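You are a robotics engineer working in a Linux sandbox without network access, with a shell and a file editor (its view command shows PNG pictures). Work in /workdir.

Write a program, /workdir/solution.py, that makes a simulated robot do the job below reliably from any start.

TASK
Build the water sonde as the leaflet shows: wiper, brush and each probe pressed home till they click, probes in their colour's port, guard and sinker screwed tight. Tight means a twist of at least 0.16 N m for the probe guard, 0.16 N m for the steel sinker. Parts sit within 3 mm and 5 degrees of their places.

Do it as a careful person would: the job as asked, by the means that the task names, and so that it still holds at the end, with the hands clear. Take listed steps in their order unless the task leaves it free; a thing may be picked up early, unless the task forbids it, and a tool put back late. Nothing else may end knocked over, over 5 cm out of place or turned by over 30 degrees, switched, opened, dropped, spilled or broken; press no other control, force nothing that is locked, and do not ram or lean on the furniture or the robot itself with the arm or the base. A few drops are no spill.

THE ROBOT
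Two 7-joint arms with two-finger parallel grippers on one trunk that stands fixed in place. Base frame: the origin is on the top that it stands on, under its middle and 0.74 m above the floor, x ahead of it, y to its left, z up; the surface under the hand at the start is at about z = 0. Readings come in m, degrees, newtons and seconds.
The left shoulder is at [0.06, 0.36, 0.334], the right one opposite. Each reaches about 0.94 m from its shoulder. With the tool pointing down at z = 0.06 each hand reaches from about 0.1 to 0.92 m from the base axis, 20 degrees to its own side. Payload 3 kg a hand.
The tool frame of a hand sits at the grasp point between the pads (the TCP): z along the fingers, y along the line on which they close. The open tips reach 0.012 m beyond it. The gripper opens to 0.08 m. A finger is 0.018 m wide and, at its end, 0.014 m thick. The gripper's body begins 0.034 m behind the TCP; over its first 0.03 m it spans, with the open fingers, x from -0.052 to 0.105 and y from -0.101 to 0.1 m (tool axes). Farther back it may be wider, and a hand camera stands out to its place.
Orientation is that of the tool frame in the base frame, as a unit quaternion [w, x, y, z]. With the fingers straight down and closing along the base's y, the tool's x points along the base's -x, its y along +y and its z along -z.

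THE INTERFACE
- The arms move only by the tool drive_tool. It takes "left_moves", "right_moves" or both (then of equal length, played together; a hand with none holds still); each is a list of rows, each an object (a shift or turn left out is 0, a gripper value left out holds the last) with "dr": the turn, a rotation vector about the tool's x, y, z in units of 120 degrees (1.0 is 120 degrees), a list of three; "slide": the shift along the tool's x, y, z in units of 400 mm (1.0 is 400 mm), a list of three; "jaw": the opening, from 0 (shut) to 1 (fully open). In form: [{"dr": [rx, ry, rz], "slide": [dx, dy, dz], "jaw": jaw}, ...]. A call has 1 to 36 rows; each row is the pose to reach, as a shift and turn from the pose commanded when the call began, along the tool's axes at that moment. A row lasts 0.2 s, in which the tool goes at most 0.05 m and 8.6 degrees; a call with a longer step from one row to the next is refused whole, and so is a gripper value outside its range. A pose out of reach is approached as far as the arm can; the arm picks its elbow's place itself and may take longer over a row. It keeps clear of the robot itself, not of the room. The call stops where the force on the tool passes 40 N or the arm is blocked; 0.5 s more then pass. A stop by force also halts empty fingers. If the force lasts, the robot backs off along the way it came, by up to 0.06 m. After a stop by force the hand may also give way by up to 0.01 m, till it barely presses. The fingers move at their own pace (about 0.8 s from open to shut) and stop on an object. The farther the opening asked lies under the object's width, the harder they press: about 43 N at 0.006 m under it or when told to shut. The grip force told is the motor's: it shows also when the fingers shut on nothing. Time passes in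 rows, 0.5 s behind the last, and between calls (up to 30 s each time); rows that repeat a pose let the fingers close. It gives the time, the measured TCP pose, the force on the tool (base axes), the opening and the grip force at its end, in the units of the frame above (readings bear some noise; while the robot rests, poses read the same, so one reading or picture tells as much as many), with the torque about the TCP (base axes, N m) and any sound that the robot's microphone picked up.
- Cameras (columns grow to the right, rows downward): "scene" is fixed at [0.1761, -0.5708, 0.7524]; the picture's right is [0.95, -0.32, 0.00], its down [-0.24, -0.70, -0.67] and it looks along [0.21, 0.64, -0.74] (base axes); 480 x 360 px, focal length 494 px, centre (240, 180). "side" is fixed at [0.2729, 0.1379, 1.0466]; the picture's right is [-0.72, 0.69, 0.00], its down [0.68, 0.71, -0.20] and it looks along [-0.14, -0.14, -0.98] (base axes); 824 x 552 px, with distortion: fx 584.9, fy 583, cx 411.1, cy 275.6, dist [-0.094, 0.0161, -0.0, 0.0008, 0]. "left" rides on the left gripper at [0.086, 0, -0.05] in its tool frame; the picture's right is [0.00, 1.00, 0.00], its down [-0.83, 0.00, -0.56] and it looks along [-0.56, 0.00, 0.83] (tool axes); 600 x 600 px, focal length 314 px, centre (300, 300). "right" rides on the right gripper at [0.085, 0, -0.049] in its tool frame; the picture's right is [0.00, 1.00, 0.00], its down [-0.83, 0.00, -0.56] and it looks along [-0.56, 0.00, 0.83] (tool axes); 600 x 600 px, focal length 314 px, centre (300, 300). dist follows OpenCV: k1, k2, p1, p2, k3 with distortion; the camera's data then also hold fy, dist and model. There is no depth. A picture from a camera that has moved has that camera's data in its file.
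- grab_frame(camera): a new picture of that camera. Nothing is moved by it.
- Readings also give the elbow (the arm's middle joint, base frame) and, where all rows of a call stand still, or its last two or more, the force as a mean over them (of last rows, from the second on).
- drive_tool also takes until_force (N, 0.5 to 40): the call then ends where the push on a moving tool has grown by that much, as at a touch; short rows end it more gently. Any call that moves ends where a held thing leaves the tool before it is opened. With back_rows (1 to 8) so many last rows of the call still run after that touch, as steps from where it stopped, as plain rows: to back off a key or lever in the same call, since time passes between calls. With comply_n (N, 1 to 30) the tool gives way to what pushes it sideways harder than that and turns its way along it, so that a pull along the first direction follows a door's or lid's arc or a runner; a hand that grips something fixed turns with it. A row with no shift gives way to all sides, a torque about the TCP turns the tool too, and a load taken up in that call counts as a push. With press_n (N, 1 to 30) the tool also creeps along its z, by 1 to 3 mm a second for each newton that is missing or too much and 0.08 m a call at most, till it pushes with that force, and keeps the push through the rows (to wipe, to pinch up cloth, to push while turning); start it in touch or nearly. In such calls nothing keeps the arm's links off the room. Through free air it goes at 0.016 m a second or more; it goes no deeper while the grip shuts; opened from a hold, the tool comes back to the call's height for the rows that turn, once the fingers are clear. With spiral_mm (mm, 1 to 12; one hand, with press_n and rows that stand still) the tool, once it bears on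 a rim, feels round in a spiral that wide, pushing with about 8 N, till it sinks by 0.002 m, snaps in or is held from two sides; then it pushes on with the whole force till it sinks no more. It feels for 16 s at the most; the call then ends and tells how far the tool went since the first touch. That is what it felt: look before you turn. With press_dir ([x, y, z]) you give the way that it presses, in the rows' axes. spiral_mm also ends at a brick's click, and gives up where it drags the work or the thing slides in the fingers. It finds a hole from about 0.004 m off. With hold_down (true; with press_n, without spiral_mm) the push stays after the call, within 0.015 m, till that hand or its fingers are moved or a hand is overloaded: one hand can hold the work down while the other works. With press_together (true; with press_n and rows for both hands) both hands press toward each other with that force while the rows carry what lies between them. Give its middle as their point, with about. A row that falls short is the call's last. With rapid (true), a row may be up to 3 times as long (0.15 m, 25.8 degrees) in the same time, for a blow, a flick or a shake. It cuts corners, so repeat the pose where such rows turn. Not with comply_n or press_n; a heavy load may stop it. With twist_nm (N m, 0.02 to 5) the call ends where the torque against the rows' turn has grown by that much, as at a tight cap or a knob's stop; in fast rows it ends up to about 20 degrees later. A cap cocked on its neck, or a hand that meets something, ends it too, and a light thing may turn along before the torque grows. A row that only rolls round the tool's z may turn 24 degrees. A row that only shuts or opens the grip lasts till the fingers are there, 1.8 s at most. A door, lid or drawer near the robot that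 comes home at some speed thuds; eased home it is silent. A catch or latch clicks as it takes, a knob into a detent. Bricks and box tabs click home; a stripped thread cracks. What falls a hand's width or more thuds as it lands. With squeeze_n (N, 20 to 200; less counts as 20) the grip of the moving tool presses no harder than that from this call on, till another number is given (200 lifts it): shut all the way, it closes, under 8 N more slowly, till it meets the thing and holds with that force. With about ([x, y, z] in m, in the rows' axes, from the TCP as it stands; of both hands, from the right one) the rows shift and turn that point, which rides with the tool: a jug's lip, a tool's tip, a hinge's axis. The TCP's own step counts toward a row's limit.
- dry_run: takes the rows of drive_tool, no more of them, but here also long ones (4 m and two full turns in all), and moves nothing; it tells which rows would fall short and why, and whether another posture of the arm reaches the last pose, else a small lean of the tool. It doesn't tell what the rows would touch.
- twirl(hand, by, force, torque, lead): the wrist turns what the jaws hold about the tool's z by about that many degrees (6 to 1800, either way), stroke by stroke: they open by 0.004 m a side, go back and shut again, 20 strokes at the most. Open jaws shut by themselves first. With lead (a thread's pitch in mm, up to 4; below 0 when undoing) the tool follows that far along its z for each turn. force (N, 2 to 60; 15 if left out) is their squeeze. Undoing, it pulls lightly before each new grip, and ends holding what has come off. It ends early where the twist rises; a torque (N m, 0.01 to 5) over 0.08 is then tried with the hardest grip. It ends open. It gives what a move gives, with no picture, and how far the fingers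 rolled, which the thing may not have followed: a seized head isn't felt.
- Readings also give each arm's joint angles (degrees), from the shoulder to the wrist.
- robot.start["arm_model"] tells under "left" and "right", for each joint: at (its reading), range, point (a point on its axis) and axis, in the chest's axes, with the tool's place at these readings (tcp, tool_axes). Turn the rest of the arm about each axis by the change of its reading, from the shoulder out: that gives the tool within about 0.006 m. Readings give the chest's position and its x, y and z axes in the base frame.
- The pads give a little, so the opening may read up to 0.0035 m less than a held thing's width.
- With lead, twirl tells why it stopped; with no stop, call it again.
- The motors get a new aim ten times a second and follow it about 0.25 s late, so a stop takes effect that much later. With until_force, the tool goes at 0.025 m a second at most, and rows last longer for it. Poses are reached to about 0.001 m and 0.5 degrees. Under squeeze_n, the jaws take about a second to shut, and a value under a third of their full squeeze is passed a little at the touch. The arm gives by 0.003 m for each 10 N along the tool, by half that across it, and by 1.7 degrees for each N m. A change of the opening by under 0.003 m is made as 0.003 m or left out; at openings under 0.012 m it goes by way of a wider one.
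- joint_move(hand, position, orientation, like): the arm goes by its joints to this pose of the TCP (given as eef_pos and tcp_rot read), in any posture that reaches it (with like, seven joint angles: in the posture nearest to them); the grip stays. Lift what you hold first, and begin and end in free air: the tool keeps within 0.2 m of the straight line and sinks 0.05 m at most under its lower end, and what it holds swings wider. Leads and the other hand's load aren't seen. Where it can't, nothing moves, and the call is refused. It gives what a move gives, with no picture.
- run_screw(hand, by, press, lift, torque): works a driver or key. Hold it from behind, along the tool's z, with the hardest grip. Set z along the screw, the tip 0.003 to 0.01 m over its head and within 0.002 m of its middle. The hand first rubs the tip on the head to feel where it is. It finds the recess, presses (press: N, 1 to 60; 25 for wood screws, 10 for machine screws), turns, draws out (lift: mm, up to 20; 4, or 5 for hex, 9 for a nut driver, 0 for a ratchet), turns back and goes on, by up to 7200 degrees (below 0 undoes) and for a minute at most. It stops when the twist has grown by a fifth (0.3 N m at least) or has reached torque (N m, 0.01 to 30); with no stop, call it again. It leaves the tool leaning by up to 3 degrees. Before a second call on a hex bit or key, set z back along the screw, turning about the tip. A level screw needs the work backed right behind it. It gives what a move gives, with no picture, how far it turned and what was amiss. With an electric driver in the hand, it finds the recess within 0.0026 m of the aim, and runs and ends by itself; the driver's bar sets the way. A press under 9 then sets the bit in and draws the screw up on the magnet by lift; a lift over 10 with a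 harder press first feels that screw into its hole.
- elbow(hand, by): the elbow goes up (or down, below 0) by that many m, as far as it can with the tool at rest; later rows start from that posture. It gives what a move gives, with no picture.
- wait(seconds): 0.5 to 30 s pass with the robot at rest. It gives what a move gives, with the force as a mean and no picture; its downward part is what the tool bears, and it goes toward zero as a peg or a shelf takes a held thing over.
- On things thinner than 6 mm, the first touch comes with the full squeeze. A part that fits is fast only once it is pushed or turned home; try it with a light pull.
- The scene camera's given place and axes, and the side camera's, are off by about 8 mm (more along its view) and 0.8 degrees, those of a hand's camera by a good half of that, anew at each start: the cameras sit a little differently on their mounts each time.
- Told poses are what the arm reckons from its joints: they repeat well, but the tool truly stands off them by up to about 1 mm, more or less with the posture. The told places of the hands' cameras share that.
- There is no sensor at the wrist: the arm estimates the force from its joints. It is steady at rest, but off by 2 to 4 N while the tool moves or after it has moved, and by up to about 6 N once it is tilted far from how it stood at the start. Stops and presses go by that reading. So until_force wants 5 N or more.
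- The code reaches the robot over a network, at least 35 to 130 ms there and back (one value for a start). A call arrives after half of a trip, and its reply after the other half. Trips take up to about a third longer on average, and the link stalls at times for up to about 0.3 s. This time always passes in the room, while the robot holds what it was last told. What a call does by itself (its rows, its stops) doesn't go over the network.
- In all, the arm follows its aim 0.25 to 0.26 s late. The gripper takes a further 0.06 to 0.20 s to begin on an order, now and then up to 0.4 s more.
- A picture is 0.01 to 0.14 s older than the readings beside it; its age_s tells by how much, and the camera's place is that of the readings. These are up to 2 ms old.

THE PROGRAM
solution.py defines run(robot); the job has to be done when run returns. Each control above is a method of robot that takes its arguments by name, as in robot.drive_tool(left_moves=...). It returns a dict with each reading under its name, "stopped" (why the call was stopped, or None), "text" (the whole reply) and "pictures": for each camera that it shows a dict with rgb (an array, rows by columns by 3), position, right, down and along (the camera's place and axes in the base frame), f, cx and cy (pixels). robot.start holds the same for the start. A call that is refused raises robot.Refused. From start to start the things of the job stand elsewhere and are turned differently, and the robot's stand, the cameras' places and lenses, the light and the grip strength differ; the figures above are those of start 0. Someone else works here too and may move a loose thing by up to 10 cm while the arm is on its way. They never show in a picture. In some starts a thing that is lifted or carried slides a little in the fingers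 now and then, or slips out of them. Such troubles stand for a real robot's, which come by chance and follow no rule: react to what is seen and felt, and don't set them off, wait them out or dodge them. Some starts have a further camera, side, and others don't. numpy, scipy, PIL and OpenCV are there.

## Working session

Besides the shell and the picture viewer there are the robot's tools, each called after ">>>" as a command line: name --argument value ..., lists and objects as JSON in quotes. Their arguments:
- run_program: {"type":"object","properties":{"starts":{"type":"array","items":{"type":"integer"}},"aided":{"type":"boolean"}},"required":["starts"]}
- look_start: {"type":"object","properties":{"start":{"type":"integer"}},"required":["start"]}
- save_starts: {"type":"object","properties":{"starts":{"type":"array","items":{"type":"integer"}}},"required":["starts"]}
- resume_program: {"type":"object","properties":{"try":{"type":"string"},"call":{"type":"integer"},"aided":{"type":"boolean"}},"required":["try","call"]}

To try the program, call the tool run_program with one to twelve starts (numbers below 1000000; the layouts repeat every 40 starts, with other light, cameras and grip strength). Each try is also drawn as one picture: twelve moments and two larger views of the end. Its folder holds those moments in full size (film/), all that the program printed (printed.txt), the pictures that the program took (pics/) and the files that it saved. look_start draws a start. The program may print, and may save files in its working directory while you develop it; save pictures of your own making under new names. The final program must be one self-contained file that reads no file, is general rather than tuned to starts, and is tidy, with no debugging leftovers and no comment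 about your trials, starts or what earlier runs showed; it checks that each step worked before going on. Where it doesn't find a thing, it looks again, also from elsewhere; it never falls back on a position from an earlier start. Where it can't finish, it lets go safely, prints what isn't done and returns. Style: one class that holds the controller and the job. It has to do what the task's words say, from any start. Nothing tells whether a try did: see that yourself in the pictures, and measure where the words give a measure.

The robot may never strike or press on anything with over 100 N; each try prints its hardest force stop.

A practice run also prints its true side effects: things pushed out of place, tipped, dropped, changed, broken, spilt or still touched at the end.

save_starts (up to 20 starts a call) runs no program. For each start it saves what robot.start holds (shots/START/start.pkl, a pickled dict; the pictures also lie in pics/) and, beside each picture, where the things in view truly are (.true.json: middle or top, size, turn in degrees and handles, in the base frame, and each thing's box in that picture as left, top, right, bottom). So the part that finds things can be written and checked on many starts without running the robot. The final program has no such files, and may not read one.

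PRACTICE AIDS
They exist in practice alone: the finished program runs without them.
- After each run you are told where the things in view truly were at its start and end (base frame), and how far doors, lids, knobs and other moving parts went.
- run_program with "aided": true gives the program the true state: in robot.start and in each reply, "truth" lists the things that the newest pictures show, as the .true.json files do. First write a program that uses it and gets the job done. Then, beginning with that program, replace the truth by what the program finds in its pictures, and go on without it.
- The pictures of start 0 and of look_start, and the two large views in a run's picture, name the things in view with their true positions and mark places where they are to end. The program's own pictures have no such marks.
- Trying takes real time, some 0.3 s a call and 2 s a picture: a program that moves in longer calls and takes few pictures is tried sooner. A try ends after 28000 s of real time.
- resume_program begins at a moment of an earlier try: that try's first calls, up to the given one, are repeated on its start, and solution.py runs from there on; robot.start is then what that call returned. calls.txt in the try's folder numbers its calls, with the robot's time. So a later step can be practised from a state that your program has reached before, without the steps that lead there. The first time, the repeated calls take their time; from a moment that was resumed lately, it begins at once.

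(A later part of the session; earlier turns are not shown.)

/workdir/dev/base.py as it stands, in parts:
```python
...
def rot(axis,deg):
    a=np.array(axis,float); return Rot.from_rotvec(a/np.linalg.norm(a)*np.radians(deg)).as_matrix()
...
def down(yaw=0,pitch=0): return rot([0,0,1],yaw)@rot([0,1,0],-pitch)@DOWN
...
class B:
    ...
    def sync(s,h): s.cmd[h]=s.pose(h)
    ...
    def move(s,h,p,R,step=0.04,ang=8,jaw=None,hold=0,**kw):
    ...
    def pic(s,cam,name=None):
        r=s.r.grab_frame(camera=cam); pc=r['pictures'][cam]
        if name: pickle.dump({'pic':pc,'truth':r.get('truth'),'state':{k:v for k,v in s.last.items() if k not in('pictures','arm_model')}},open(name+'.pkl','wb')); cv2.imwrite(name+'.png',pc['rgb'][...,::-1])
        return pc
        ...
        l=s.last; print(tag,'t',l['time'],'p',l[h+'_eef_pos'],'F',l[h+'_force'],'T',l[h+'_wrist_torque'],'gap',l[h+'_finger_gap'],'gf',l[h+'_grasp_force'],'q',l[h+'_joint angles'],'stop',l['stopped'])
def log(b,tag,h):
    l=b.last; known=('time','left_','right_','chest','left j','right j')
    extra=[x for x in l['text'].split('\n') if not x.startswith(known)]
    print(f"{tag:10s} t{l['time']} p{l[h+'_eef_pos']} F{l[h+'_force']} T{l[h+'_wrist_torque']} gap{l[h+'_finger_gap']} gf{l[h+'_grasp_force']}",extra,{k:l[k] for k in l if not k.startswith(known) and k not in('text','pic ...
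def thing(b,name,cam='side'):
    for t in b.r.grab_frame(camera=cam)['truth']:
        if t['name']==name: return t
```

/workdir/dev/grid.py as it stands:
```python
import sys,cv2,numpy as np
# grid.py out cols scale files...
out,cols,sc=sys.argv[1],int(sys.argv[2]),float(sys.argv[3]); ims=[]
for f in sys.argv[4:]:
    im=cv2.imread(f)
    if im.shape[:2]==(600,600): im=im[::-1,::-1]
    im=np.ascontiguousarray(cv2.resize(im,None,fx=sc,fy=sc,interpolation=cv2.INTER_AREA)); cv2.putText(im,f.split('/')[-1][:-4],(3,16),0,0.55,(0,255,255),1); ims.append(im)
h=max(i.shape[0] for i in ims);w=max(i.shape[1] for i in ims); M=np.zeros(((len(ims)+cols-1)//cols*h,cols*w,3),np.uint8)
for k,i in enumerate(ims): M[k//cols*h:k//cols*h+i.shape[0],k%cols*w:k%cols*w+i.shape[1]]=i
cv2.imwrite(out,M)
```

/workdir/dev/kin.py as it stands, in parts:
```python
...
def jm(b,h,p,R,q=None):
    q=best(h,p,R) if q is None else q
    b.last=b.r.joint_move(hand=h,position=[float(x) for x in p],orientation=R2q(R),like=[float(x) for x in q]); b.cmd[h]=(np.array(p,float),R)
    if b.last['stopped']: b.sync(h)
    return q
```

```bash
cd /workdir; cut -c1-420 runs/007_start0/printed.txt
```

```text
park t 3.5 p [0.4913, 0.7218, 0.4575] F [-1.1, -0.8, -0.1] T [0.15, -0.06, 0.04] gap 0.08 gf 0.1 q [50.4, 0.2, -90.5, 100.0, 0.2, 80.0, -0.2] stop None
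{'stopped': None, 'text': 'every row is in reach', 'every row is in reach': '', 'truth': [{'name': 'wiper motor', 'centre': [0.17, 0.113, 0.052], 'size': [0.015, 0.015, 0.084], 'yaw': -76.0, 'tilt': 0, 'foot_top_z': [0.01, 0.094]}, {'name': 'acidity probe', 'centre': [0.206, 0.174, 0.047], 'size': [0.014, 0.014, 0.074], 'yaw': -76.0, 'tilt': 0, 'foot_top_z': [0.01, 0.084]}, {'name': 'conductivity probe', 'centre': [0
{'stopped': None, 'text': "right hand would fall short: row 2 (row 2: the arm would meet the robot's body; short by 0.048 m and 0.0 degrees; no clear posture reaches the last pose from here)", 'right hand would fall short': "row 2 (row 2: the arm would meet the robot's body; short by 0.048 m and 0.0 degrees; no clear posture reaches the last pose from here)", 'truth': [{'name': 'wiper motor', 'centre': [0.17, 0.113, 
at         t9.4 p[0.1702, 0.1133, 0.0721] F[-0.2, -0.2, -0.2] T[-0.02, 0.0, 0.03] gap0.0322 gf0.0 [] {}
shut       t10.6 p[0.1702, 0.1131, 0.0721] F[-0.2, 0.2, 0.1] T[-0.03, 0.01, 0.04] gap0.0151 gf42.7 [] {}
lift       t11.8 p[0.1702, 0.1125, 0.1017] F[-0.4, 0.5, -0.1] T[-0.02, -0.1, -0.02] gap0.0151 gf43.0 [] {}
over       t15.8 p[0.2908, -0.0002, 0.1717] F[-1.4, 1.4, 2.0] T[-0.32, -0.08, 0.2] gap0.0151 gf43.1 [] {}
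touch      t17.9 p[0.2906, 0.0001, 0.1636] F[-0.5, 0.0, 3.2] T[0.15, 0.23, 0.14] gap0.0151 gf42.5 ["stopped in row 7 (right hand): the force on the tool changed by as much as was asked; the commanded pose now lies on the row's line, as far along as the tool got"] {'stopped': "stopped in row 7 (right hand): the force on the tool changed by as much as was asked; the commanded pose now lies on the row's line, as far alo
press      t20.7 p[0.2912, 0.0009, 0.1552] F[-4.6, -5.1, 27.9] T[-0.3, 0.06, 0.1] gap0.0151 gf42.8 ['heard: snap'] {'heard': 'snap'}
open       t22.5 p[0.2908, -0.0001, 0.1462] F[-1.1, 1.0, 2.0] T[-0.13, -0.12, 0.31] gap0.0241 gf0.0 [] {}
{'name': 'wiper motor', 'centre': [0.29, 0.0, 0.135], 'size': [0.015, 0.015, 0.084], 'yaw': -46.0, 'tilt': 1, 'foot_top_z': [0.093, 0.177]} [0.3 0.  0.1]
at         t27.7 p[0.2175, 0.1242, 0.0584] F[0.2, -0.8, -0.2] T[0.03, 0.04, 0.33] gap0.0319 gf0.1 [] {}
shut       t28.9 p[0.2174, 0.1241, 0.0582] F[0.3, -0.7, 0.0] T[0.04, 0.03, 0.33] gap0.0139 gf43.3 [] {}
lift       t30.1 p[0.2176, 0.1243, 0.0884] F[0.8, 1.2, -0.9] T[-0.12, 0.07, 0.09] gap0.0139 gf43.5 [] {}
over       t34.6 p[0.3131, -0.0177, 0.1587] F[-0.8, 0.8, 1.6] T[-0.07, -0.04, 0.12] gap0.0139 gf42.5 [] {}
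touch      t37.0 p[0.3131, -0.0174, 0.1462] F[-1.0, -0.2, 0.0] T[-0.01, 0.08, 0.26] gap0.0139 gf43.0 ["stopped in row 9 (right hand): the force on the tool changed by as much as was asked; the commanded pose now lies on the row's line, as far along as the tool got"] {'stopped': "stopped in row 9 (right hand): the force on the tool changed by as much as was asked; the commanded pose now lies on the row's line, as far 
press      t39.8 p[0.3137, -0.0168, 0.1411] F[-7.7, -7.9, 31.0] T[-0.1, 0.13, 0.25] gap0.0139 gf43.0 ['heard: snap'] {'heard': 'snap'}
open       t41.6 p[0.3135, -0.0178, 0.1326] F[-1.0, -0.3, 4.7] T[-0.08, 0.11, 0.26] gap0.0241 gf0.0 [] {}
{'name': 'oxygen probe', 'centre': [0.314, -0.017, 0.13], 'size': [0.014, 0.014, 0.074], 'yaw': -82.0, 'tilt': 1, 'foot_top_z': [0.093, 0.167]} [ 0.3 -0.   0.1]
at         t48.5 p[0.1577, 0.161, 0.0576] F[0.2, -0.3, 1.0] T[0.01, 0.02, 0.2] gap0.0319 gf0.0 [] {}
shut       t49.7 p[0.1577, 0.1609, 0.0575] F[0.4, -0.2, 1.0] T[0.02, 0.03, 0.2] gap0.0139 gf43.7 [] {}
lift       t50.9 p[0.1569, 0.1605, 0.0868] F[0.3, -0.1, -1.3] T[-0.2, 0.05, 0.04] gap0.0139 gf43.5 [] {}
over       t56.5 p[0.3143, 0.0168, 0.1586] F[0.2, 0.5, 0.3] T[-0.12, 0.04, 0.06] gap0.0139 gf43.6 [] {}
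touch      t58.7 p[0.3136, 0.0173, 0.1478] F[0.4, 1.3, -1.0] T[-0.01, 0.08, 0.12] gap0.0139 gf43.3 ["stopped in row 7 (right hand): the force on the tool changed by as much as was asked; the commanded pose now lies on the row's line, as far along as the tool got"] {'stopped': "stopped in row 7 (right hand): the force on the tool changed by as much as was asked; the commanded pose now lies on the row's line, as far al
press      t61.5 p[0.3142, 0.0179, 0.1404] F[-6.8, -7.9, 30.8] T[-0.37, 0.17, 0.21] gap0.0139 gf42.7 ['heard: snap'] {'heard': 'snap'}
open       t63.3 p[0.3142, 0.018, 0.133] F[-0.5, 1.6, 7.6] T[-0.25, 0.02, 0.16] gap0.0241 gf0.0 [] {}
{'name': 'turbidity probe', 'centre': [0.314, 0.017, 0.13], 'size': [0.014, 0.014, 0.074], 'yaw': -11.0, 'tilt': 1, 'foot_top_z': [0.093, 0.167]} [0.3 0.  0.1]
at         t69.3 p[0.2057, 0.1736, 0.0574] F[0.6, -0.1, 0.7] T[0.03, 0.13, 0.25] gap0.0319 gf0.0 [] {}
shut       t70.5 p[0.2056, 0.1736, 0.0576] F[0.5, -0.1, 0.8] T[0.02, 0.13, 0.24] gap0.0139 gf43.2 [] {}
lift       t71.7 p[0.2054, 0.1725, 0.0877] F[0.5, 1.0, -0.5] T[0.0, 0.08, 0.12] gap0.0139 gf43.1 [] {}
over       t76.2 p[0.2636, -0.0005, 0.1583] F[-0.7, -0.6, 0.2] T[0.15, -0.13, 0.32] gap0.0139 gf43.2 [] {}
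touch      t77.9 p[0.2635, 0.0, 0.1527] F[0.1, -0.9, 2.0] T[0.07, -0.1, 0.23] gap0.0139 gf42.6 ["stopped in row 5 (right hand): the force on the tool changed by as much as was asked; the commanded pose now lies on the row's line, as far along as the tool got"] {'stopped': "stopped in row 5 (right hand): the force on the tool changed by as much as was asked; the commanded pose now lies on the row's line, as far along 
press      t82.3 p[0.2623, 0.0009, 0.1408] F[-1.4, 0.7, 2.6] T[-0.25, -0.08, 0.21] gap0.0139 gf42.6 ['the right tool went since the first touch: [-0.001, 0.0008, -0.012]', 'heard: snap', 'stopped in row 9 (right hand): it sank and bears again, or is held from two sides; the commanded pose is now the measured one'] {'stopped': 'stopped in row 9 (right hand): it sank and bears again, or is held from two sides; the comm
open       t83.7 p[0.2619, 0.0006, 0.1408] F[0.3, 0.6, 1.2] T[-0.2, 0.09, -0.03] gap0.0238 gf0.0 [] {}
{'name': 'acidity probe', 'centre': [0.262, 0.0, 0.13], 'size': [0.014, 0.014, 0.074], 'yaw': -50.0, 'tilt': 1, 'foot_top_z': [0.093, 0.168]} [0.3 0.  0.1]
at         t91.2 p[0.1459, 0.2103, 0.1031] F[1.9, -0.2, 0.2] T[0.04, 0.28, 0.3] gap0.0319 gf0.1 ["right hand out of reach, approached as far as the arm can: row 1 (row 1: the arm would meet the robot's body; short by 0.008 m and 0.0 degrees)"] {'right hand out of reach, approached as far as the arm can': "row 1 (row 1: the arm would meet the robot's body; short by 0.008 m and 0.0 degrees)"}
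shut       t92.4 p[0.1459, 0.2103, 0.1031] F[1.9, -0.1, 0.2] T[0.04, 0.27, 0.3] gap0.0 gf33.3 [] {}
lift       t93.6 p[0.1463, 0.2102, 0.1326] F[0.6, 1.3, -2.7] T[-0.19, 0.08, 0.1] gap0.0 gf33.0 [] {}
over       t99.8 p[0.2828, -0.0248, 0.1628] F[0.6, -1.0, 1.1] T[0.05, 0.17, 0.19] gap0.0 gf32.7 [] {}
touch      t102.5 p[0.2822, -0.0252, 0.1426] F[-1.1, 0.0, 0.3] T[-0.08, 0.01, 0.13] gap0.0 gf33.5 [] {}
press      t107.5 p[0.2835, -0.0212, 0.1326] F[-2.3, -1.6, 8.2] T[-0.02, -0.23, 0.09] gap0.0 gf0.0 ['the right tool went since the first touch: [0.0006, 0.0029, -0.0004]', 'stops so far: 1, the hardest at 40 N', 'stopped in row 9 (right hand): the force on the tool passed its limit at 40 N (the readings are from after the stop); the commanded pose is now the measured one'] {'stopped': 'stopped in row 9 (right hand): 
open       t110.1 p[0.2827, -0.0211, 0.1332] F[-6.6, -7.6, 14.4] T[0.22, -0.45, -0.07] gap0.0229 gf0.2 ['stops so far: 1, the hardest at 40 N'] {'stops so far': '1, the hardest at 40 N'}
{'name': 'conductivity probe', 'centre': [0.146, 0.21, 0.047], 'size': [0.014, 0.014, 0.074], 'yaw': -76.0, 'tilt': 0, 'foot_top_z': [0.01, 0.084]} [ 0.3 -0.   0.1]
at         t116.6 p[0.1933, 0.2208, 0.1037] F[1.3, 0.9, 1.1] T[0.01, 0.12, 0.2] gap0.0319 gf0.0 ["right hand out of reach, approached as far as the arm can: row 1 (row 1: the arm would meet the robot's body; short by 0.011 m and 0.0 degrees)", 'stops so far: 1, the hardest at 40 N'] {'right hand out of reach, approached as far as the arm can': "row 1 (row 1: the arm would meet the robot's body; short by 0.011 m and 0
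shut       t117.7 p[0.1933, 0.2208, 0.1037] F[1.2, 0.9, 1.1] T[0.01, 0.12, 0.21] gap0.0 gf33.3 ['stops so far: 1, the hardest at 40 N'] {'stops so far': '1, the hardest at 40 N'}
lift       t118.9 p[0.1937, 0.2208, 0.1336] F[-1.1, -0.3, -0.2] T[-0.07, -0.1, -0.02] gap0.0 gf33.2 ['stops so far: 1, the hardest at 40 N'] {'stops so far': '1, the hardest at 40 N'}
over       t124.1 p[0.2819, 0.0252, 0.2044] F[0.3, 0.8, 2.2] T[-0.05, 0.11, 0.15] gap0.0 gf33.1 ['stops so far: 1, the hardest at 40 N'] {'stops so far': '1, the hardest at 40 N'}
touch      t126.8 p[0.281, 0.0256, 0.1849] F[-1.0, 1.5, 0.9] T[-0.08, -0.05, 0.1] gap0.0 gf33.1 ['stops so far: 1, the hardest at 40 N'] {'stops so far': '1, the hardest at 40 N'}
press      t129.5 p[0.2829, 0.0261, 0.144] F[-2.5, -0.1, 28.0] T[-0.55, 0.25, 0.25] gap0.0 gf33.3 ['stops so far: 1, the hardest at 40 N'] {'stops so far': '1, the hardest at 40 N'}
open       t131.5 p[0.2813, 0.0252, 0.134] F[-0.3, 1.1, 0.8] T[-0.18, 0.12, 0.2] gap0.0241 gf0.0 ['stops so far: 1, the hardest at 40 N'] {'stops so far': '1, the hardest at 40 N'}
{'name': 'nitrate probe', 'centre': [0.195, 0.222, 0.047], 'size': [0.014, 0.014, 0.074], 'yaw': -76.0, 'tilt': 0, 'foot_top_z': [0.01, 0.084]} [0.3 0.  0.1]
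```

```bash
cd /workdir; R=runs/007_start0; python3 dev/grid.py /tmp/m.png 4 0.8 $R/pre_wip.png $R/held_wip.png $R/over_wip.png $R/over_oxy.png $R/pre_aci.png $R/held_aci.png $R/over_aci.png $R/in_aci.png
```

```text
(no output)
```

View /tmp/m.png

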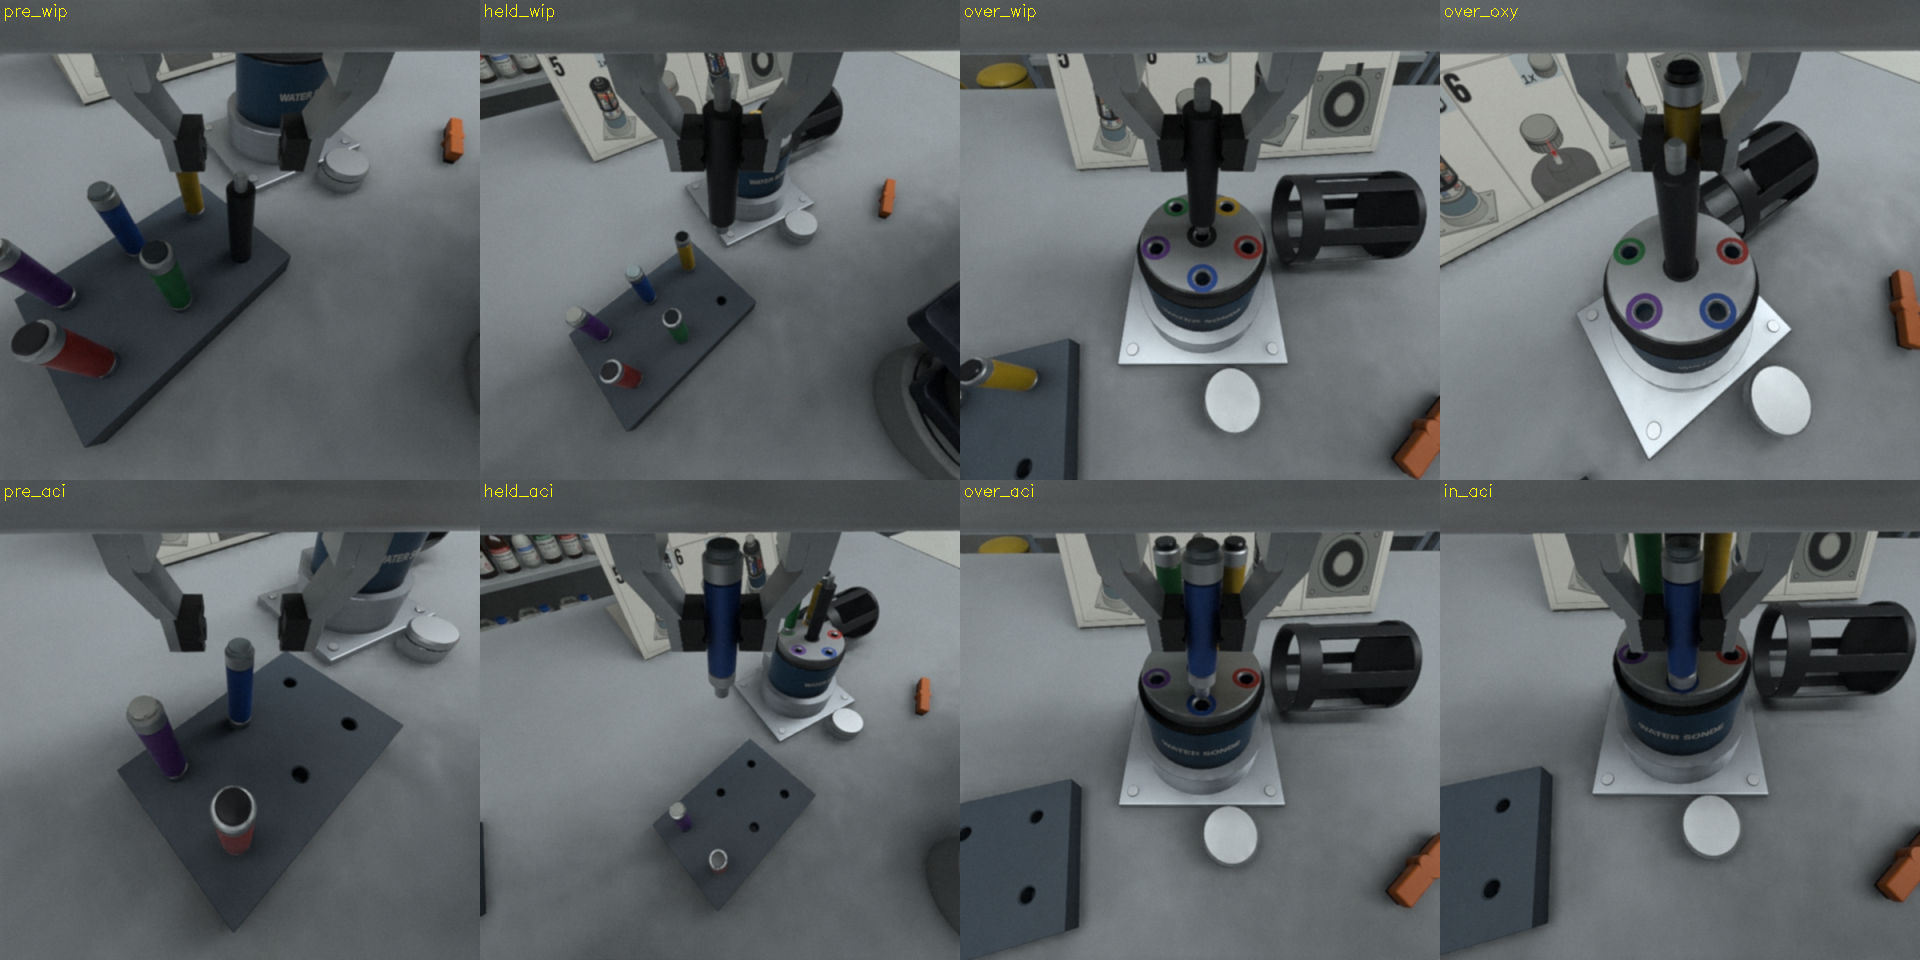

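```bash
cd /workdir; grep -n -E " 8[3-7]\.[0-9] s" runs/007_start0/calls.txt; python3 - <<'E'
s=open('dev/base.py').read()
i=s.index('def log(')
s=s[:i]+'''def log(b,tag,h):
    l=b.last; known=('time','left_','right_','chest','left j','right j','stops so')
    extra=[x[:260] for x in l['text'].split('\\n') if not x.startswith(known)]
    print(f"{tag:6s} t{l['time']} p{l[h+'_eef_pos']} F{l[h+'_force']} T{l[h+'_wrist_torque']} gap{l[h+'_finger_gap']} gf{l[h+'_grasp_force']}",*extra)
def thing(b,name,cam='side'):
    for t in b.r.grab_frame(camera=cam)['truth']:
        if t['name']==name: return t
def tr(b,name):
    for t in b.last.get('truth') or []:
        if t['name']==name: return {k:t[k] for k in('centre','yaw','tilt','foot_top_z')}
'''
open('dev/base.py','w').write(s)
E
cat > dev/ex4.py <<'E'
def run(robot):
    b=B(robot); np.set_printoptions(precision=4,suppress=True,linewidth=200); h='right'
    S=np.array([0.2904,0.0002,0.105])
    def push(g,R,name):
        b.move(h,g+[0,0,0.004],R,hold=1); log(b,'over',h)
        b.move(h,g-[0,0,0.015],R,step=0.003,until_force=7); log(b,'touch',h)
        b.move(h,b.cmd[h][0],R,hold=4,press_n=30,spiral_mm=4); log(b,'press',h)
        p1,R1=b.cmd[h]
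        b.move(h,p1+[0,0,0.006],R1,step=0.002,until_force=6); log(b,'pull',h)
        b.move(h,p1,R1); b.move(h,p1,R1,jaw=0.3); log(b,'open',h); b.move(h,p1+[0,0,0.06],R1); print(thing(b,name))
    for name,c,ang,yaw in [('conductivity probe',[0.146,0.210],-108,72),('nitrate probe',[0.195,0.222],108,108)]:
        zg=0.066; R=down(90); p=np.array([c[0],c[1],zg])
        b.move(h,p+[0,0,0.18],R); b.move(h,p+[0,0,0.04],R,jaw=0.4); b.move(h,p,R,step=0.02); log(b,'at',h)
        b.move(h,p,R,jaw=0); b.move(h,p+[0,0,0.03],R,step=0.01); b.move(h,p+[0,0,0.18],R); log(b,'lift',h)
        port=S+0.029*np.array([np.cos(np.radians(ang)),np.sin(np.radians(ang)),0])
        R=down(yaw); g=port+[0,0,zg-0.01]
        b.move(h,[g[0],g[1],zg+0.18],R); push(g,R,name)
    b.move(h,[0.4,-0.3,0.3],down(0)); 
    ax=np.array([np.sin(np.radians(2.2)),-np.cos(np.radians(2.2)),0]); o=np.array([0.354,-0.145,0.0425])-0.0655*ax
    t=np.radians(45); z=-ax*np.sin(t)-np.array([0,0,1])*np.cos(t); x=-ax*np.cos(t)+np.array([0,0,1])*np.sin(t); R=np.stack([x,np.cross(z,x),z],1)
    p=o+0.118*ax
    print(jm(b,h,p-0.06*z+[0,0,0.1],R)); b.move(h,p-0.06*z,R,jaw=0.65); b.pic(h,'g_pre'); log(b,'pre',h); print(thing(b,'probe guard'))
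    b.move(h,p,R,step=0.01,until_force=8); log(b,'at',h); b.pic(h,'g_at'); b.move(h,p,R,jaw=0); log(b,'shut',h)
    b.move(h,p+[0,0,0.15],R,step=0.02,hold=3); log(b,'lift',h); b.pic(h,'g_lift'); print(thing(b,'probe guard'))
    R2=rot(np.cross(ax,[0,0,1]),90)@R; p2=np.array([0.42,-0.3,0.118])
    b.move(h,p2+[0,0,0.1],R2,hold=3); log(b,'turn',h); b.pic(h,'g_turn'); b.pic('scene','g_turn_s'); print(thing(b,'probe guard'))
    b.move(h,p2+[0,0,0.008],R2); b.move(h,p2-[0,0,0.01],R2,step=0.003,until_force=6); log(b,'set',h)
    p3=b.cmd[h][0]; b.move(h,p3,R2,jaw=0.7); b.move(h,p3-0.06*R2[:,2],R2); print(thing(b,'probe guard'))
    b.move(h,[0.4,-0.35,0.3],down(0)); b.pic(h,'g_up')
E
cat dev/base.py dev/kin.py dev/ex4.py > solution.py
```

```text
73:73 83.7 s drive_tool
74:74 84.8 s drive_tool
75:75 85.0 s grab_frame
76:76 85.1 s grab_frame
77:77 87.6 s drive_tool
```

>>> resume_program --try "runs/007_start0" --call 74 --aided true

```text
start 0: the program ran to its end; ended at 167 s after 52 calls; force stops 0; side effects: none; picture: runs/008_start0/film.png
truly, at the start (base frame, m): wiper motor middle [0.17, 0.113, 0.052], turned -76.0 degrees; acidity probe middle [0.206, 0.174, 0.047], turned -76.0 degrees; conductivity probe middle [0.146, 0.211, 0.047], turned -76.0 degrees; oxygen probe middle [0.218, 0.125, 0.047], turned -76.0 degrees; turbidity probe middle [0.158, 0.162, 0.047], turned -76.0 degrees; nitrate probe middle [0.195, 0.222, 0.047], turned -76.0 degrees; wiper brush middle [0.186, -0.161, 0.008], turned 125.0 degrees; probe guard middle [0.354, -0.145, 0.043], turned -6.0 degrees; steel sinker middle [0.207, -0.021, 0.011], turned 79.0 degrees; leaflet middle [0.585, -0.033, 0.133], turned -85.0 degrees; bleed knob middle [0.39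, 0.46, 0.01], turned -90.0 degrees; vacuum gauge middle [0.4, 0.55, 0.017], turned -90.0 degrees; cartridge block middle [0.27, 0.51, 0.009], turned -90.0 degrees
truly, at the end (base frame, m): wiper motor middle [0.29, 0.0, 0.135], turned -46.0 degrees; acidity probe middle [0.262, 0.0, 0.13], turned -50.0 degrees; conductivity probe middle [0.28, -0.027, 0.13], turned -97.0 degrees; oxygen probe middle [0.314, -0.017, 0.13], turned -82.0 degrees; turbidity probe middle [0.314, 0.017, 0.13], turned -11.0 degrees; nitrate probe middle [0.279, 0.029, 0.135], turned -61.0 degrees; wiper brush middle [0.186, -0.161, 0.008], turned 125.0 degrees; probe guard middle [0.42, -0.3, 0.066], turned 93.0 degrees; steel sinker middle [0.207, -0.021, 0.011], turned 79.0 degrees; leaflet middle [0.604, 0.74, 0.133], turned -90.0 degrees; leaflet middle [0.585, -0.033, 0.133], turned -85.0 degrees
t124.8 p[0.2809, 0.0281, 0.1655] F[-0.4, 0.5, 0.6] T[-0.08, -0.15, 0.2] gap0.0136 gf42.8
touch  t126.4 p[0.281, 0.0288, 0.1565] F[-0.4, 0.8, -1.9] T[-0.02, 0.02, 0.11] gap0.0136 gf43.5 stopped in row 5 (right hand): the force on the tool changed by as much as was asked; the commanded pose now lies on the row's line, as far along as the tool got
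press  t135.4 p[0.2776, 0.0293, 0.153] F[0.7, 1.5, 0.6] T[-0.2, 0.33, 0.22] gap0.0136 gf42.5 the right tool went since the first touch: [-0.0034, 0.0001, -0.0014] stopped in row 5 (right hand): it sank and bears again, or is held from two sides; the commanded pose is now the measured one
pull   t136.5 p[0.2777, 0.0292, 0.1537] F[0.7, 0.9, 1.6] T[-0.08, 0.02, 0.25] gap0.0136 gf43.3 stopped in row 3 (right hand): the force on the tool changed by as much as was asked; the commanded pose now lies on the row's line, as far along as the tool got
open   t138.3 p[0.2775, 0.0289, 0.1525] F[-0.4, 1.1, 1.5] T[-0.14, 0.1, 0.21] gap0.0238 gf0.1
{'name': 'nitrate probe', 'centre': [0.279, 0.029, 0.135], 'size': [0.014, 0.014, 0.074], 'yaw': -61.0, 'tilt': 5, 'foot_top_z': [0.097, 0.173]}
[-10.6749 -20.507   15.146  167.4652  66.8655  56.7079  40.    ]
pre    t147.0 p[0.3574, -0.2397, 0.0851] F[-0.5, 2.3, 1.8] T[-0.22, 0.12, 0.39] gap0.0516 gf0.0
{'name': 'probe guard', 'centre': [0.354, -0.145, 0.043], 'size': [0.085, 0.085, 0.131], 'yaw': -6.0, 'tilt': 90, 'foot_top_z': [0.0, 0.085]}
at     t150.2 p[0.3555, -0.1972, 0.043] F[0.7, 0.0, 0.5] T[0.05, 0.12, 0.41] gap0.0516 gf0.1
shut   t151.8 p[0.3555, -0.1973, 0.043] F[0.5, 0.0, 0.6] T[0.04, 0.12, 0.42] gap0.0313 gf42.9
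lift   t154.6 p[0.3557, -0.1975, 0.1928] F[0.5, 3.0, -0.5] T[-0.29, 0.07, 0.35] gap0.0313 gf43.0
{'name': 'probe guard', 'centre': [0.354, -0.145, 0.192], 'size': [0.085, 0.085, 0.131], 'yaw': -169.0, 'tilt': 90, 'foot_top_z': [0.149, 0.236]}
turn   t158.4 p[0.4199, -0.2999, 0.2182] F[-1.4, 1.1, -1.7] T[-0.34, -0.21, 0.1] gap0.0313 gf43.2
{'name': 'probe guard', 'centre': [0.42, -0.3, 0.166], 'size': [0.085, 0.085, 0.131], 'yaw': 93.0, 'tilt': 0, 'foot_top_z': [0.1, 0.232]}
set    t161.5 p[0.4201, -0.2994, 0.1179] F[-0.4, -0.1, 3.5] T[0.15, -0.21, -0.05] gap0.0313 gf42.9 stopped in row 5 (right hand): the force on the tool changed by as much as was asked; the commanded pose now lies on the row's line, as far along as the tool got
{'name': 'probe guard', 'centre': [0.42, -0.3, 0.066], 'size': [0.085, 0.085, 0.131], 'yaw': 93.0, 'tilt': 0, 'foot_top_z': [0.0, 0.131]}
```

```bash
cd /workdir; R=$(ls -d runs/*|tail -1); cut -c1-420 $R/printed.txt; python3 dev/grid.py /tmp/m.png 3 0.8 $R/g_*.png; tail -3 $R/calls.txt
```

```text
at     t90.5 p[0.146, 0.2115, 0.0662] F[1.7, -0.4, 0.9] T[0.03, 0.17, 0.23] gap0.0319 gf0.1
lift   t94.2 p[0.1459, 0.2104, 0.2462] F[1.2, -0.4, -0.8] T[0.13, 0.21, 0.1] gap0.0139 gf43.2
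over   t97.6 p[0.2808, -0.0272, 0.1649] F[0.0, -0.1, 0.7] T[0.0, -0.01, 0.18] gap0.0139 gf43.0
touch  t99.2 p[0.2809, -0.0266, 0.1565] F[-0.8, 1.4, -1.5] T[-0.06, -0.08, 0.24] gap0.0139 gf43.1 stopped in row 5 (right hand): the force on the tool changed by as much as was asked; the commanded pose now lies on the row's line, as far along as the tool got
press  t109.1 p[0.2799, -0.025, 0.1489] F[-1.0, 0.5, 2.2] T[-0.13, 0.04, 0.3] gap0.0136 gf43.3 the right tool went since the first touch: [-0.0019, 0.0016, -0.006] heard: snap stopped in row 5 (right hand): it sank and bears again, or is held from two sides; the commanded pose is now the measured one
pull   t110.3 p[0.2799, -0.0251, 0.1489] F[-0.1, 1.0, 1.4] T[-0.14, 0.02, 0.27] gap0.0136 gf42.9 stopped in row 3 (right hand): the force on the tool changed by as much as was asked; the commanded pose now lies on the row's line, as far along as the tool got
open   t112.0 p[0.2802, -0.0252, 0.1489] F[-0.8, 1.1, 2.9] T[-0.21, -0.06, 0.21] gap0.0238 gf0.1
{'name': 'conductivity probe', 'centre': [0.28, -0.027, 0.13], 'size': [0.014, 0.014, 0.074], 'yaw': -97.0, 'tilt': 2, 'foot_top_z': [0.093, 0.168]}
at     t117.7 p[0.1951, 0.2223, 0.0667] F[0.1, -0.3, 1.1] T[-0.11, 0.21, 0.12] gap0.0316 gf0.2
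lift   t121.6 p[0.1951, 0.2222, 0.2467] F[-0.7, 1.5, -0.2] T[-0.11, 0.01, 0.05] gap0.0136 gf43.2
over   t124.8 p[0.2809, 0.0281, 0.1655] F[-0.4, 0.5, 0.6] T[-0.08, -0.15, 0.2] gap0.0136 gf42.8
touch  t126.4 p[0.281, 0.0288, 0.1565] F[-0.4, 0.8, -1.9] T[-0.02, 0.02, 0.11] gap0.0136 gf43.5 stopped in row 5 (right hand): the force on the tool changed by as much as was asked; the commanded pose now lies on the row's line, as far along as the tool got
press  t135.4 p[0.2776, 0.0293, 0.153] F[0.7, 1.5, 0.6] T[-0.2, 0.33, 0.22] gap0.0136 gf42.5 the right tool went since the first touch: [-0.0034, 0.0001, -0.0014] stopped in row 5 (right hand): it sank and bears again, or is held from two sides; the commanded pose is now the measured one
pull   t136.5 p[0.2777, 0.0292, 0.1537] F[0.7, 0.9, 1.6] T[-0.08, 0.02, 0.25] gap0.0136 gf43.3 stopped in row 3 (right hand): the force on the tool changed by as much as was asked; the commanded pose now lies on the row's line, as far along as the tool got
open   t138.3 p[0.2775, 0.0289, 0.1525] F[-0.4, 1.1, 1.5] T[-0.14, 0.1, 0.21] gap0.0238 gf0.1
{'name': 'nitrate probe', 'centre': [0.279, 0.029, 0.135], 'size': [0.014, 0.014, 0.074], 'yaw': -61.0, 'tilt': 5, 'foot_top_z': [0.097, 0.173]}
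[-10.6749 -20.507   15.146  167.4652  66.8655  56.7079  40.    ]
pre    t147.0 p[0.3574, -0.2397, 0.0851] F[-0.5, 2.3, 1.8] T[-0.22, 0.12, 0.39] gap0.0516 gf0.0
{'name': 'probe guard', 'centre': [0.354, -0.145, 0.043], 'size': [0.085, 0.085, 0.131], 'yaw': -6.0, 'tilt': 90, 'foot_top_z': [0.0, 0.085]}
at     t150.2 p[0.3555, -0.1972, 0.043] F[0.7, 0.0, 0.5] T[0.05, 0.12, 0.41] gap0.0516 gf0.1
shut   t151.8 p[0.3555, -0.1973, 0.043] F[0.5, 0.0, 0.6] T[0.04, 0.12, 0.42] gap0.0313 gf42.9
lift   t154.6 p[0.3557, -0.1975, 0.1928] F[0.5, 3.0, -0.5] T[-0.29, 0.07, 0.35] gap0.0313 gf43.0
{'name': 'probe guard', 'centre': [0.354, -0.145, 0.192], 'size': [0.085, 0.085, 0.131], 'yaw': -169.0, 'tilt': 90, 'foot_top_z': [0.149, 0.236]}
turn   t158.4 p[0.4199, -0.2999, 0.2182] F[-1.4, 1.1, -1.7] T[-0.34, -0.21, 0.1] gap0.0313 gf43.2
{'name': 'probe guard', 'centre': [0.42, -0.3, 0.166], 'size': [0.085, 0.085, 0.131], 'yaw': 93.0, 'tilt': 0, 'foot_top_z': [0.1, 0.232]}
set    t161.5 p[0.4201, -0.2994, 0.1179] F[-0.4, -0.1, 3.5] T[0.15, -0.21, -0.05] gap0.0313 gf42.9 stopped in row 5 (right hand): the force on the tool changed by as much as was asked; the commanded pose now lies on the row's line, as far along as the tool got
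{'name': 'probe guard', 'centre': [0.42, -0.3, 0.066], 'size': [0.085, 0.085, 0.131], 'yaw': 93.0, 'tilt': 0, 'foot_top_z': [0.0, 0.131]}
124 163.8 s grab_frame
125 167.0 s drive_tool
126 167.1 s grab_frame
```

View /tmp/m.png

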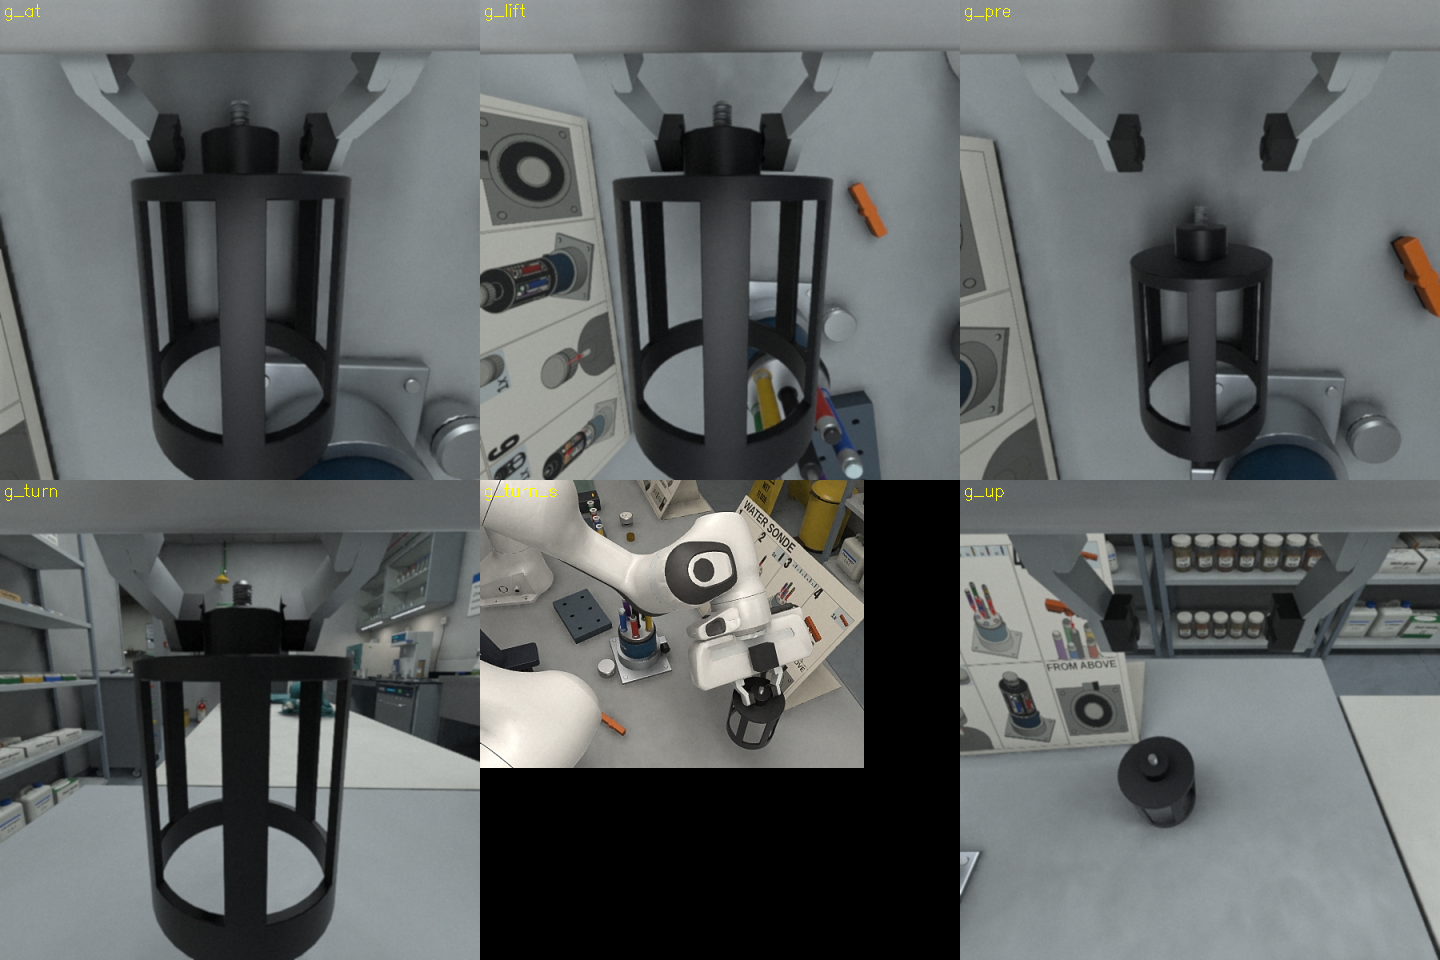

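```bash
cd /workdir; cat > dev/ex5.py <<'E'
def run(robot):
    b=B(robot); np.set_printoptions(precision=4,suppress=True,linewidth=200); h='right'
    S=np.array([0.2904,0.0002,0.105])
    def push(g,R,name):
        b.move(h,g+[0,0,0.003],R,hold=1); log(b,'over',h)
        b.move(h,g-[0,0,0.015],R,step=0.003,until_force=7); log(b,'touch',h)
        b.move(h,b.cmd[h][0],R,hold=8,press_n=25); log(b,'press',h)
        b.move(h,b.cmd[h][0],b.cmd[h][1],hold=3,press_n=2); log(b,'ease',h)
        p1,R1=b.cmd[h]
        b.move(h,p1,R1,jaw=0.3); log(b,'open',h); b.sync(h); b.move(h,p1+[0,0,0.06],R1); print(thing(b,name))
    for name,c,ang,yaw in [('conductivity probe',[0.146,0.210],-108,72),('nitrate probe',[0.195,0.222],108,108)]:
        zg=0.066; R=down(90); p=np.array([c[0],c[1],zg])
        b.move(h,p+[0,0,0.18],R,step=0.05); b.move(h,p+[0,0,0.04],R,jaw=0.4); b.move(h,p,R,step=0.02); log(b,'at',h)
        b.move(h,p,R,jaw=0); b.move(h,p+[0,0,0.18],R); log(b,'lift',h)
        port=S+0.029*np.array([np.cos(np.radians(ang)),np.sin(np.radians(ang)),0])
        R=down(yaw); g=port+[0,0,zg-0.01]
        b.move(h,[g[0],g[1],zg+0.18],R); push(g,R,name)
    # brush
    b.move(h,[0.28,-0.1,0.25],down(110))
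    for k in range(2):
        t=thing(b,'wiper brush'); c=np.array(t['centre']); R=down(t['yaw']); p=np.array([c[0],c[1],0.0145]); print(t)
        try: print(jm(b,h,p+[0,0,0.1+0.05*(1-k)],R))
        except robot.Refused as e: print(e)
    b.move(h,p+[0,0,0.04],R,jaw=0.4); b.pic(h,'b_pre'); print(thing(b,'wiper brush')); b.move(h,p,R,step=0.01); log(b,'at',h); b.move(h,p,R,jaw=0); log(b,'shut',h)
    b.move(h,p+[0,0,0.22],R); b.pic(h,'b_held'); R=down(90); g=np.array([S[0],S[1],0.177+0.0145]); b.move(h,g+[0,0,0.04],R); b.pic(h,'b_over'); push(g,R,'wiper brush'); b.pic(h,'b_on')
    # guard
    b.move(h,[0.35,-0.25,0.3],down(90))
    ax=np.array([np.sin(np.radians(2.2)),-np.cos(np.radians(2.2)),0]); o=np.array([0.354,-0.145,0.0425])-0.0655*ax
    t=np.radians(45); z=-ax*np.sin(t)-np.array([0,0,1])*np.cos(t); x=-ax*np.cos(t)+np.array([0,0,1])*np.sin(t); R=np.stack([x,np.cross(z,x),z],1)
    p=o+0.118*ax
    print(jm(b,h,p-0.06*z+[0,0,0.1],R)); b.move(h,p-0.06*z,R,jaw=0.65)
    b.move(h,p,R,step=0.02); b.move(h,p,R,jaw=0); log(b,'shut',h)
    b.move(h,p+[0,0,0.15],R)
    R2=rot(np.cross(ax,[0,0,1]),90)@R; p2=np.array([0.42,-0.3,0.118])
    b.move(h,p2+[0,0,0.1],R2)
    b.move(h,p2+[0,0,0.003],R2); b.move(h,p2-[0,0,0.01],R2,step=0.003,until_force=6); log(b,'set',h)
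    p3=b.cmd[h][0]; b.move(h,p3,R2,jaw=0.7); b.move(h,p3-0.04*R2[:,2]+[0,0,0.02],R2); c=np.array(thing(b,'probe guard')['centre'])
    R=down(0); p=np.array([c[0],c[1],0.115]); b.move(h,p+[0,0,0.06],R); b.pic(h,'g_up'); b.move(h,p,R,step=0.02); b.move(h,p,R,jaw=0); log(b,'shut',h)
    b.move(h,p+[0,0,0.21],R); b.pic(h,'g_held'); g=np.array([S[0],S[1],0.105+0.115]); b.move(h,g+[0,0,0.1],R,hold=1); b.pic(h,'g_over'); print(thing(b,'probe guard'))
    b.move(h,g+[0,0,0.004],R,step=0.01,until_force=7);  log(b,'down',h); b.move(h,g-[0,0,0.03],R,step=0.003,until_force=7); log(b,'touch',h); b.pic(h,'g_on'); print(thing(b,'probe guard'))
E
cat dev/base.py dev/kin.py dev/ex5.py > solution.py
```

```text
(no output)
```

>>> resume_program --try "runs/007_start0" --call 74 --aided true

```text
start 0: the program crashed; ended at 167 s after 60 calls; force stops 2, the hardest at 44 N; side effects: none; picture: runs/009_start0/film.png
truly, at the start (base frame, m): wiper motor middle [0.17, 0.113, 0.052], turned -76.0 degrees; acidity probe middle [0.206, 0.174, 0.047], turned -76.0 degrees; conductivity probe middle [0.146, 0.211, 0.047], turned -76.0 degrees; oxygen probe middle [0.218, 0.125, 0.047], turned -76.0 degrees; turbidity probe middle [0.158, 0.162, 0.047], turned -76.0 degrees; nitrate probe middle [0.195, 0.222, 0.047], turned -76.0 degrees; wiper brush middle [0.186, -0.161, 0.008], turned 125.0 degrees; probe guard middle [0.354, -0.145, 0.043], turned -6.0 degrees; steel sinker middle [0.207, -0.021, 0.011], turned 79.0 degrees; leaflet middle [0.585, -0.033, 0.133], turned -85.0 degrees; bleed knob middle [0.39, 0.46, 0.01], turned -90.0 degrees; vacuum gauge middle [0.4, 0.55, 0.017], turned -90.0 degrees; cartridge block middle [0.27, 0.51, 0.009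], turned -90.0 degrees
truly, at the end (base frame, m): 
-4.4, 25.1] T[-0.11, 0.28, 0.19] gap0.0139 gf43.2
ease   t121.0 p[0.281, 0.0282, 0.154] F[0.3, 1.8, 2.0] T[0.24, 0.13, 0.26] gap0.0139 gf42.4
open   t122.0 p[0.2812, 0.0276, 0.1544] F[-0.4, 0.9, 0.4] T[0.05, 0.03, 0.09] gap0.0238 gf0.0
None
{'name': 'wiper brush', 'centre': [0.186, -0.161, 0.008], 'size': [0.068, 0.015, 0.015], 'yaw': 125.0, 'tilt': 0, 'foot_top_z': [0.0, 0.015]}
[  -9.1927  -12.2905   59.5356  154.9497 -160.2659  -32.9152   88.    ]
{'name': 'wiper brush', 'centre': [0.186, -0.161, 0.008], 'size': [0.068, 0.015, 0.015], 'yaw': 125.0, 'tilt': 0, 'foot_top_z': [0.0, 0.015]}
[ 132.3645   14.2787  -85.488   157.3892 -145.2692  -25.5673   70.    ]
{'name': 'wiper brush', 'centre': [0.186, -0.161, 0.008], 'size': [0.068, 0.015, 0.015], 'yaw': 125.0, 'tilt': 0, 'foot_top_z': [0.0, 0.015]}
at     t136.3 p[0.1862, -0.1612, 0.0147] F[-0.9, 0.6, 2.3] T[-0.24, -0.02, 0.25] gap0.0319 gf0.1
shut   t137.5 p[0.1862, -0.1612, 0.0148] F[-0.8, 0.7, 2.2] T[-0.25, -0.02, 0.25] gap0.0139 gf43.2
over   t142.6 p[0.2195, -0.1099, 0.1231] F[-0.4, 0.7, 0.7] T[-0.01, 0.04, 0.26] gap0.0139 gf43.0
touch  t144.6 p[0.2197, -0.11, 0.105] F[-0.1, -0.2, 0.7] T[0.0, 0.06, 0.16] gap0.0139 gf43.0
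press  t146.9 p[0.2198, -0.1091, 0.0675] F[-1.8, 2.2, 2.0] T[-0.19, -0.22, 0.31] gap0.0139 gf43.0
ease   t148.3 p[0.2198, -0.1091, 0.0677] F[-1.9, 2.2, 2.0] T[-0.19, -0.25, 0.31] gap0.0139 gf43.1
open   t149.5 p[0.2198, -0.1091, 0.0677] F[-1.8, 2.3, 2.1] T[-0.2, -0.22, 0.31] gap0.0238 gf0.0
None
[-10.6749 -20.507   15.146  167.4652  66.8655  56.7079  40.    ]
shut   t159.4 p[0.3216, -0.1224, 0.0699] F[-0.6, 1.1, 0.0] T[-0.16, 0.07, 0.3] gap0.0 gf33.2 right hand out of reach, approached as far as the arm can: row 4 (row 4: joint 6, 7 at its end (1 is at the shoulder); short by 0.005 m and 4.0 degrees)
set    t164.4 p[0.3176, -0.114, 0.0952] F[-0.2, 0.6, 1.8] T[-0.06, -0.01, 0.11] gap0.0 gf33.4
Traceback (most recent call last):
  File "solution.py", line 135, in run
    p3=b.cmd[h][0]; b.move(h,p3,R2,jaw=0.7); b.move(h,p3-0.04*R2[:,2]+[0,0,0.02],R2); c=np.array(thing(b,'probe guard')['centre'])
                                                                                                 ~~~~~~~~~~~~~~~~~~~~~~^^^^^^^^^^
TypeError: 'NoneType' object is not subscriptable
```

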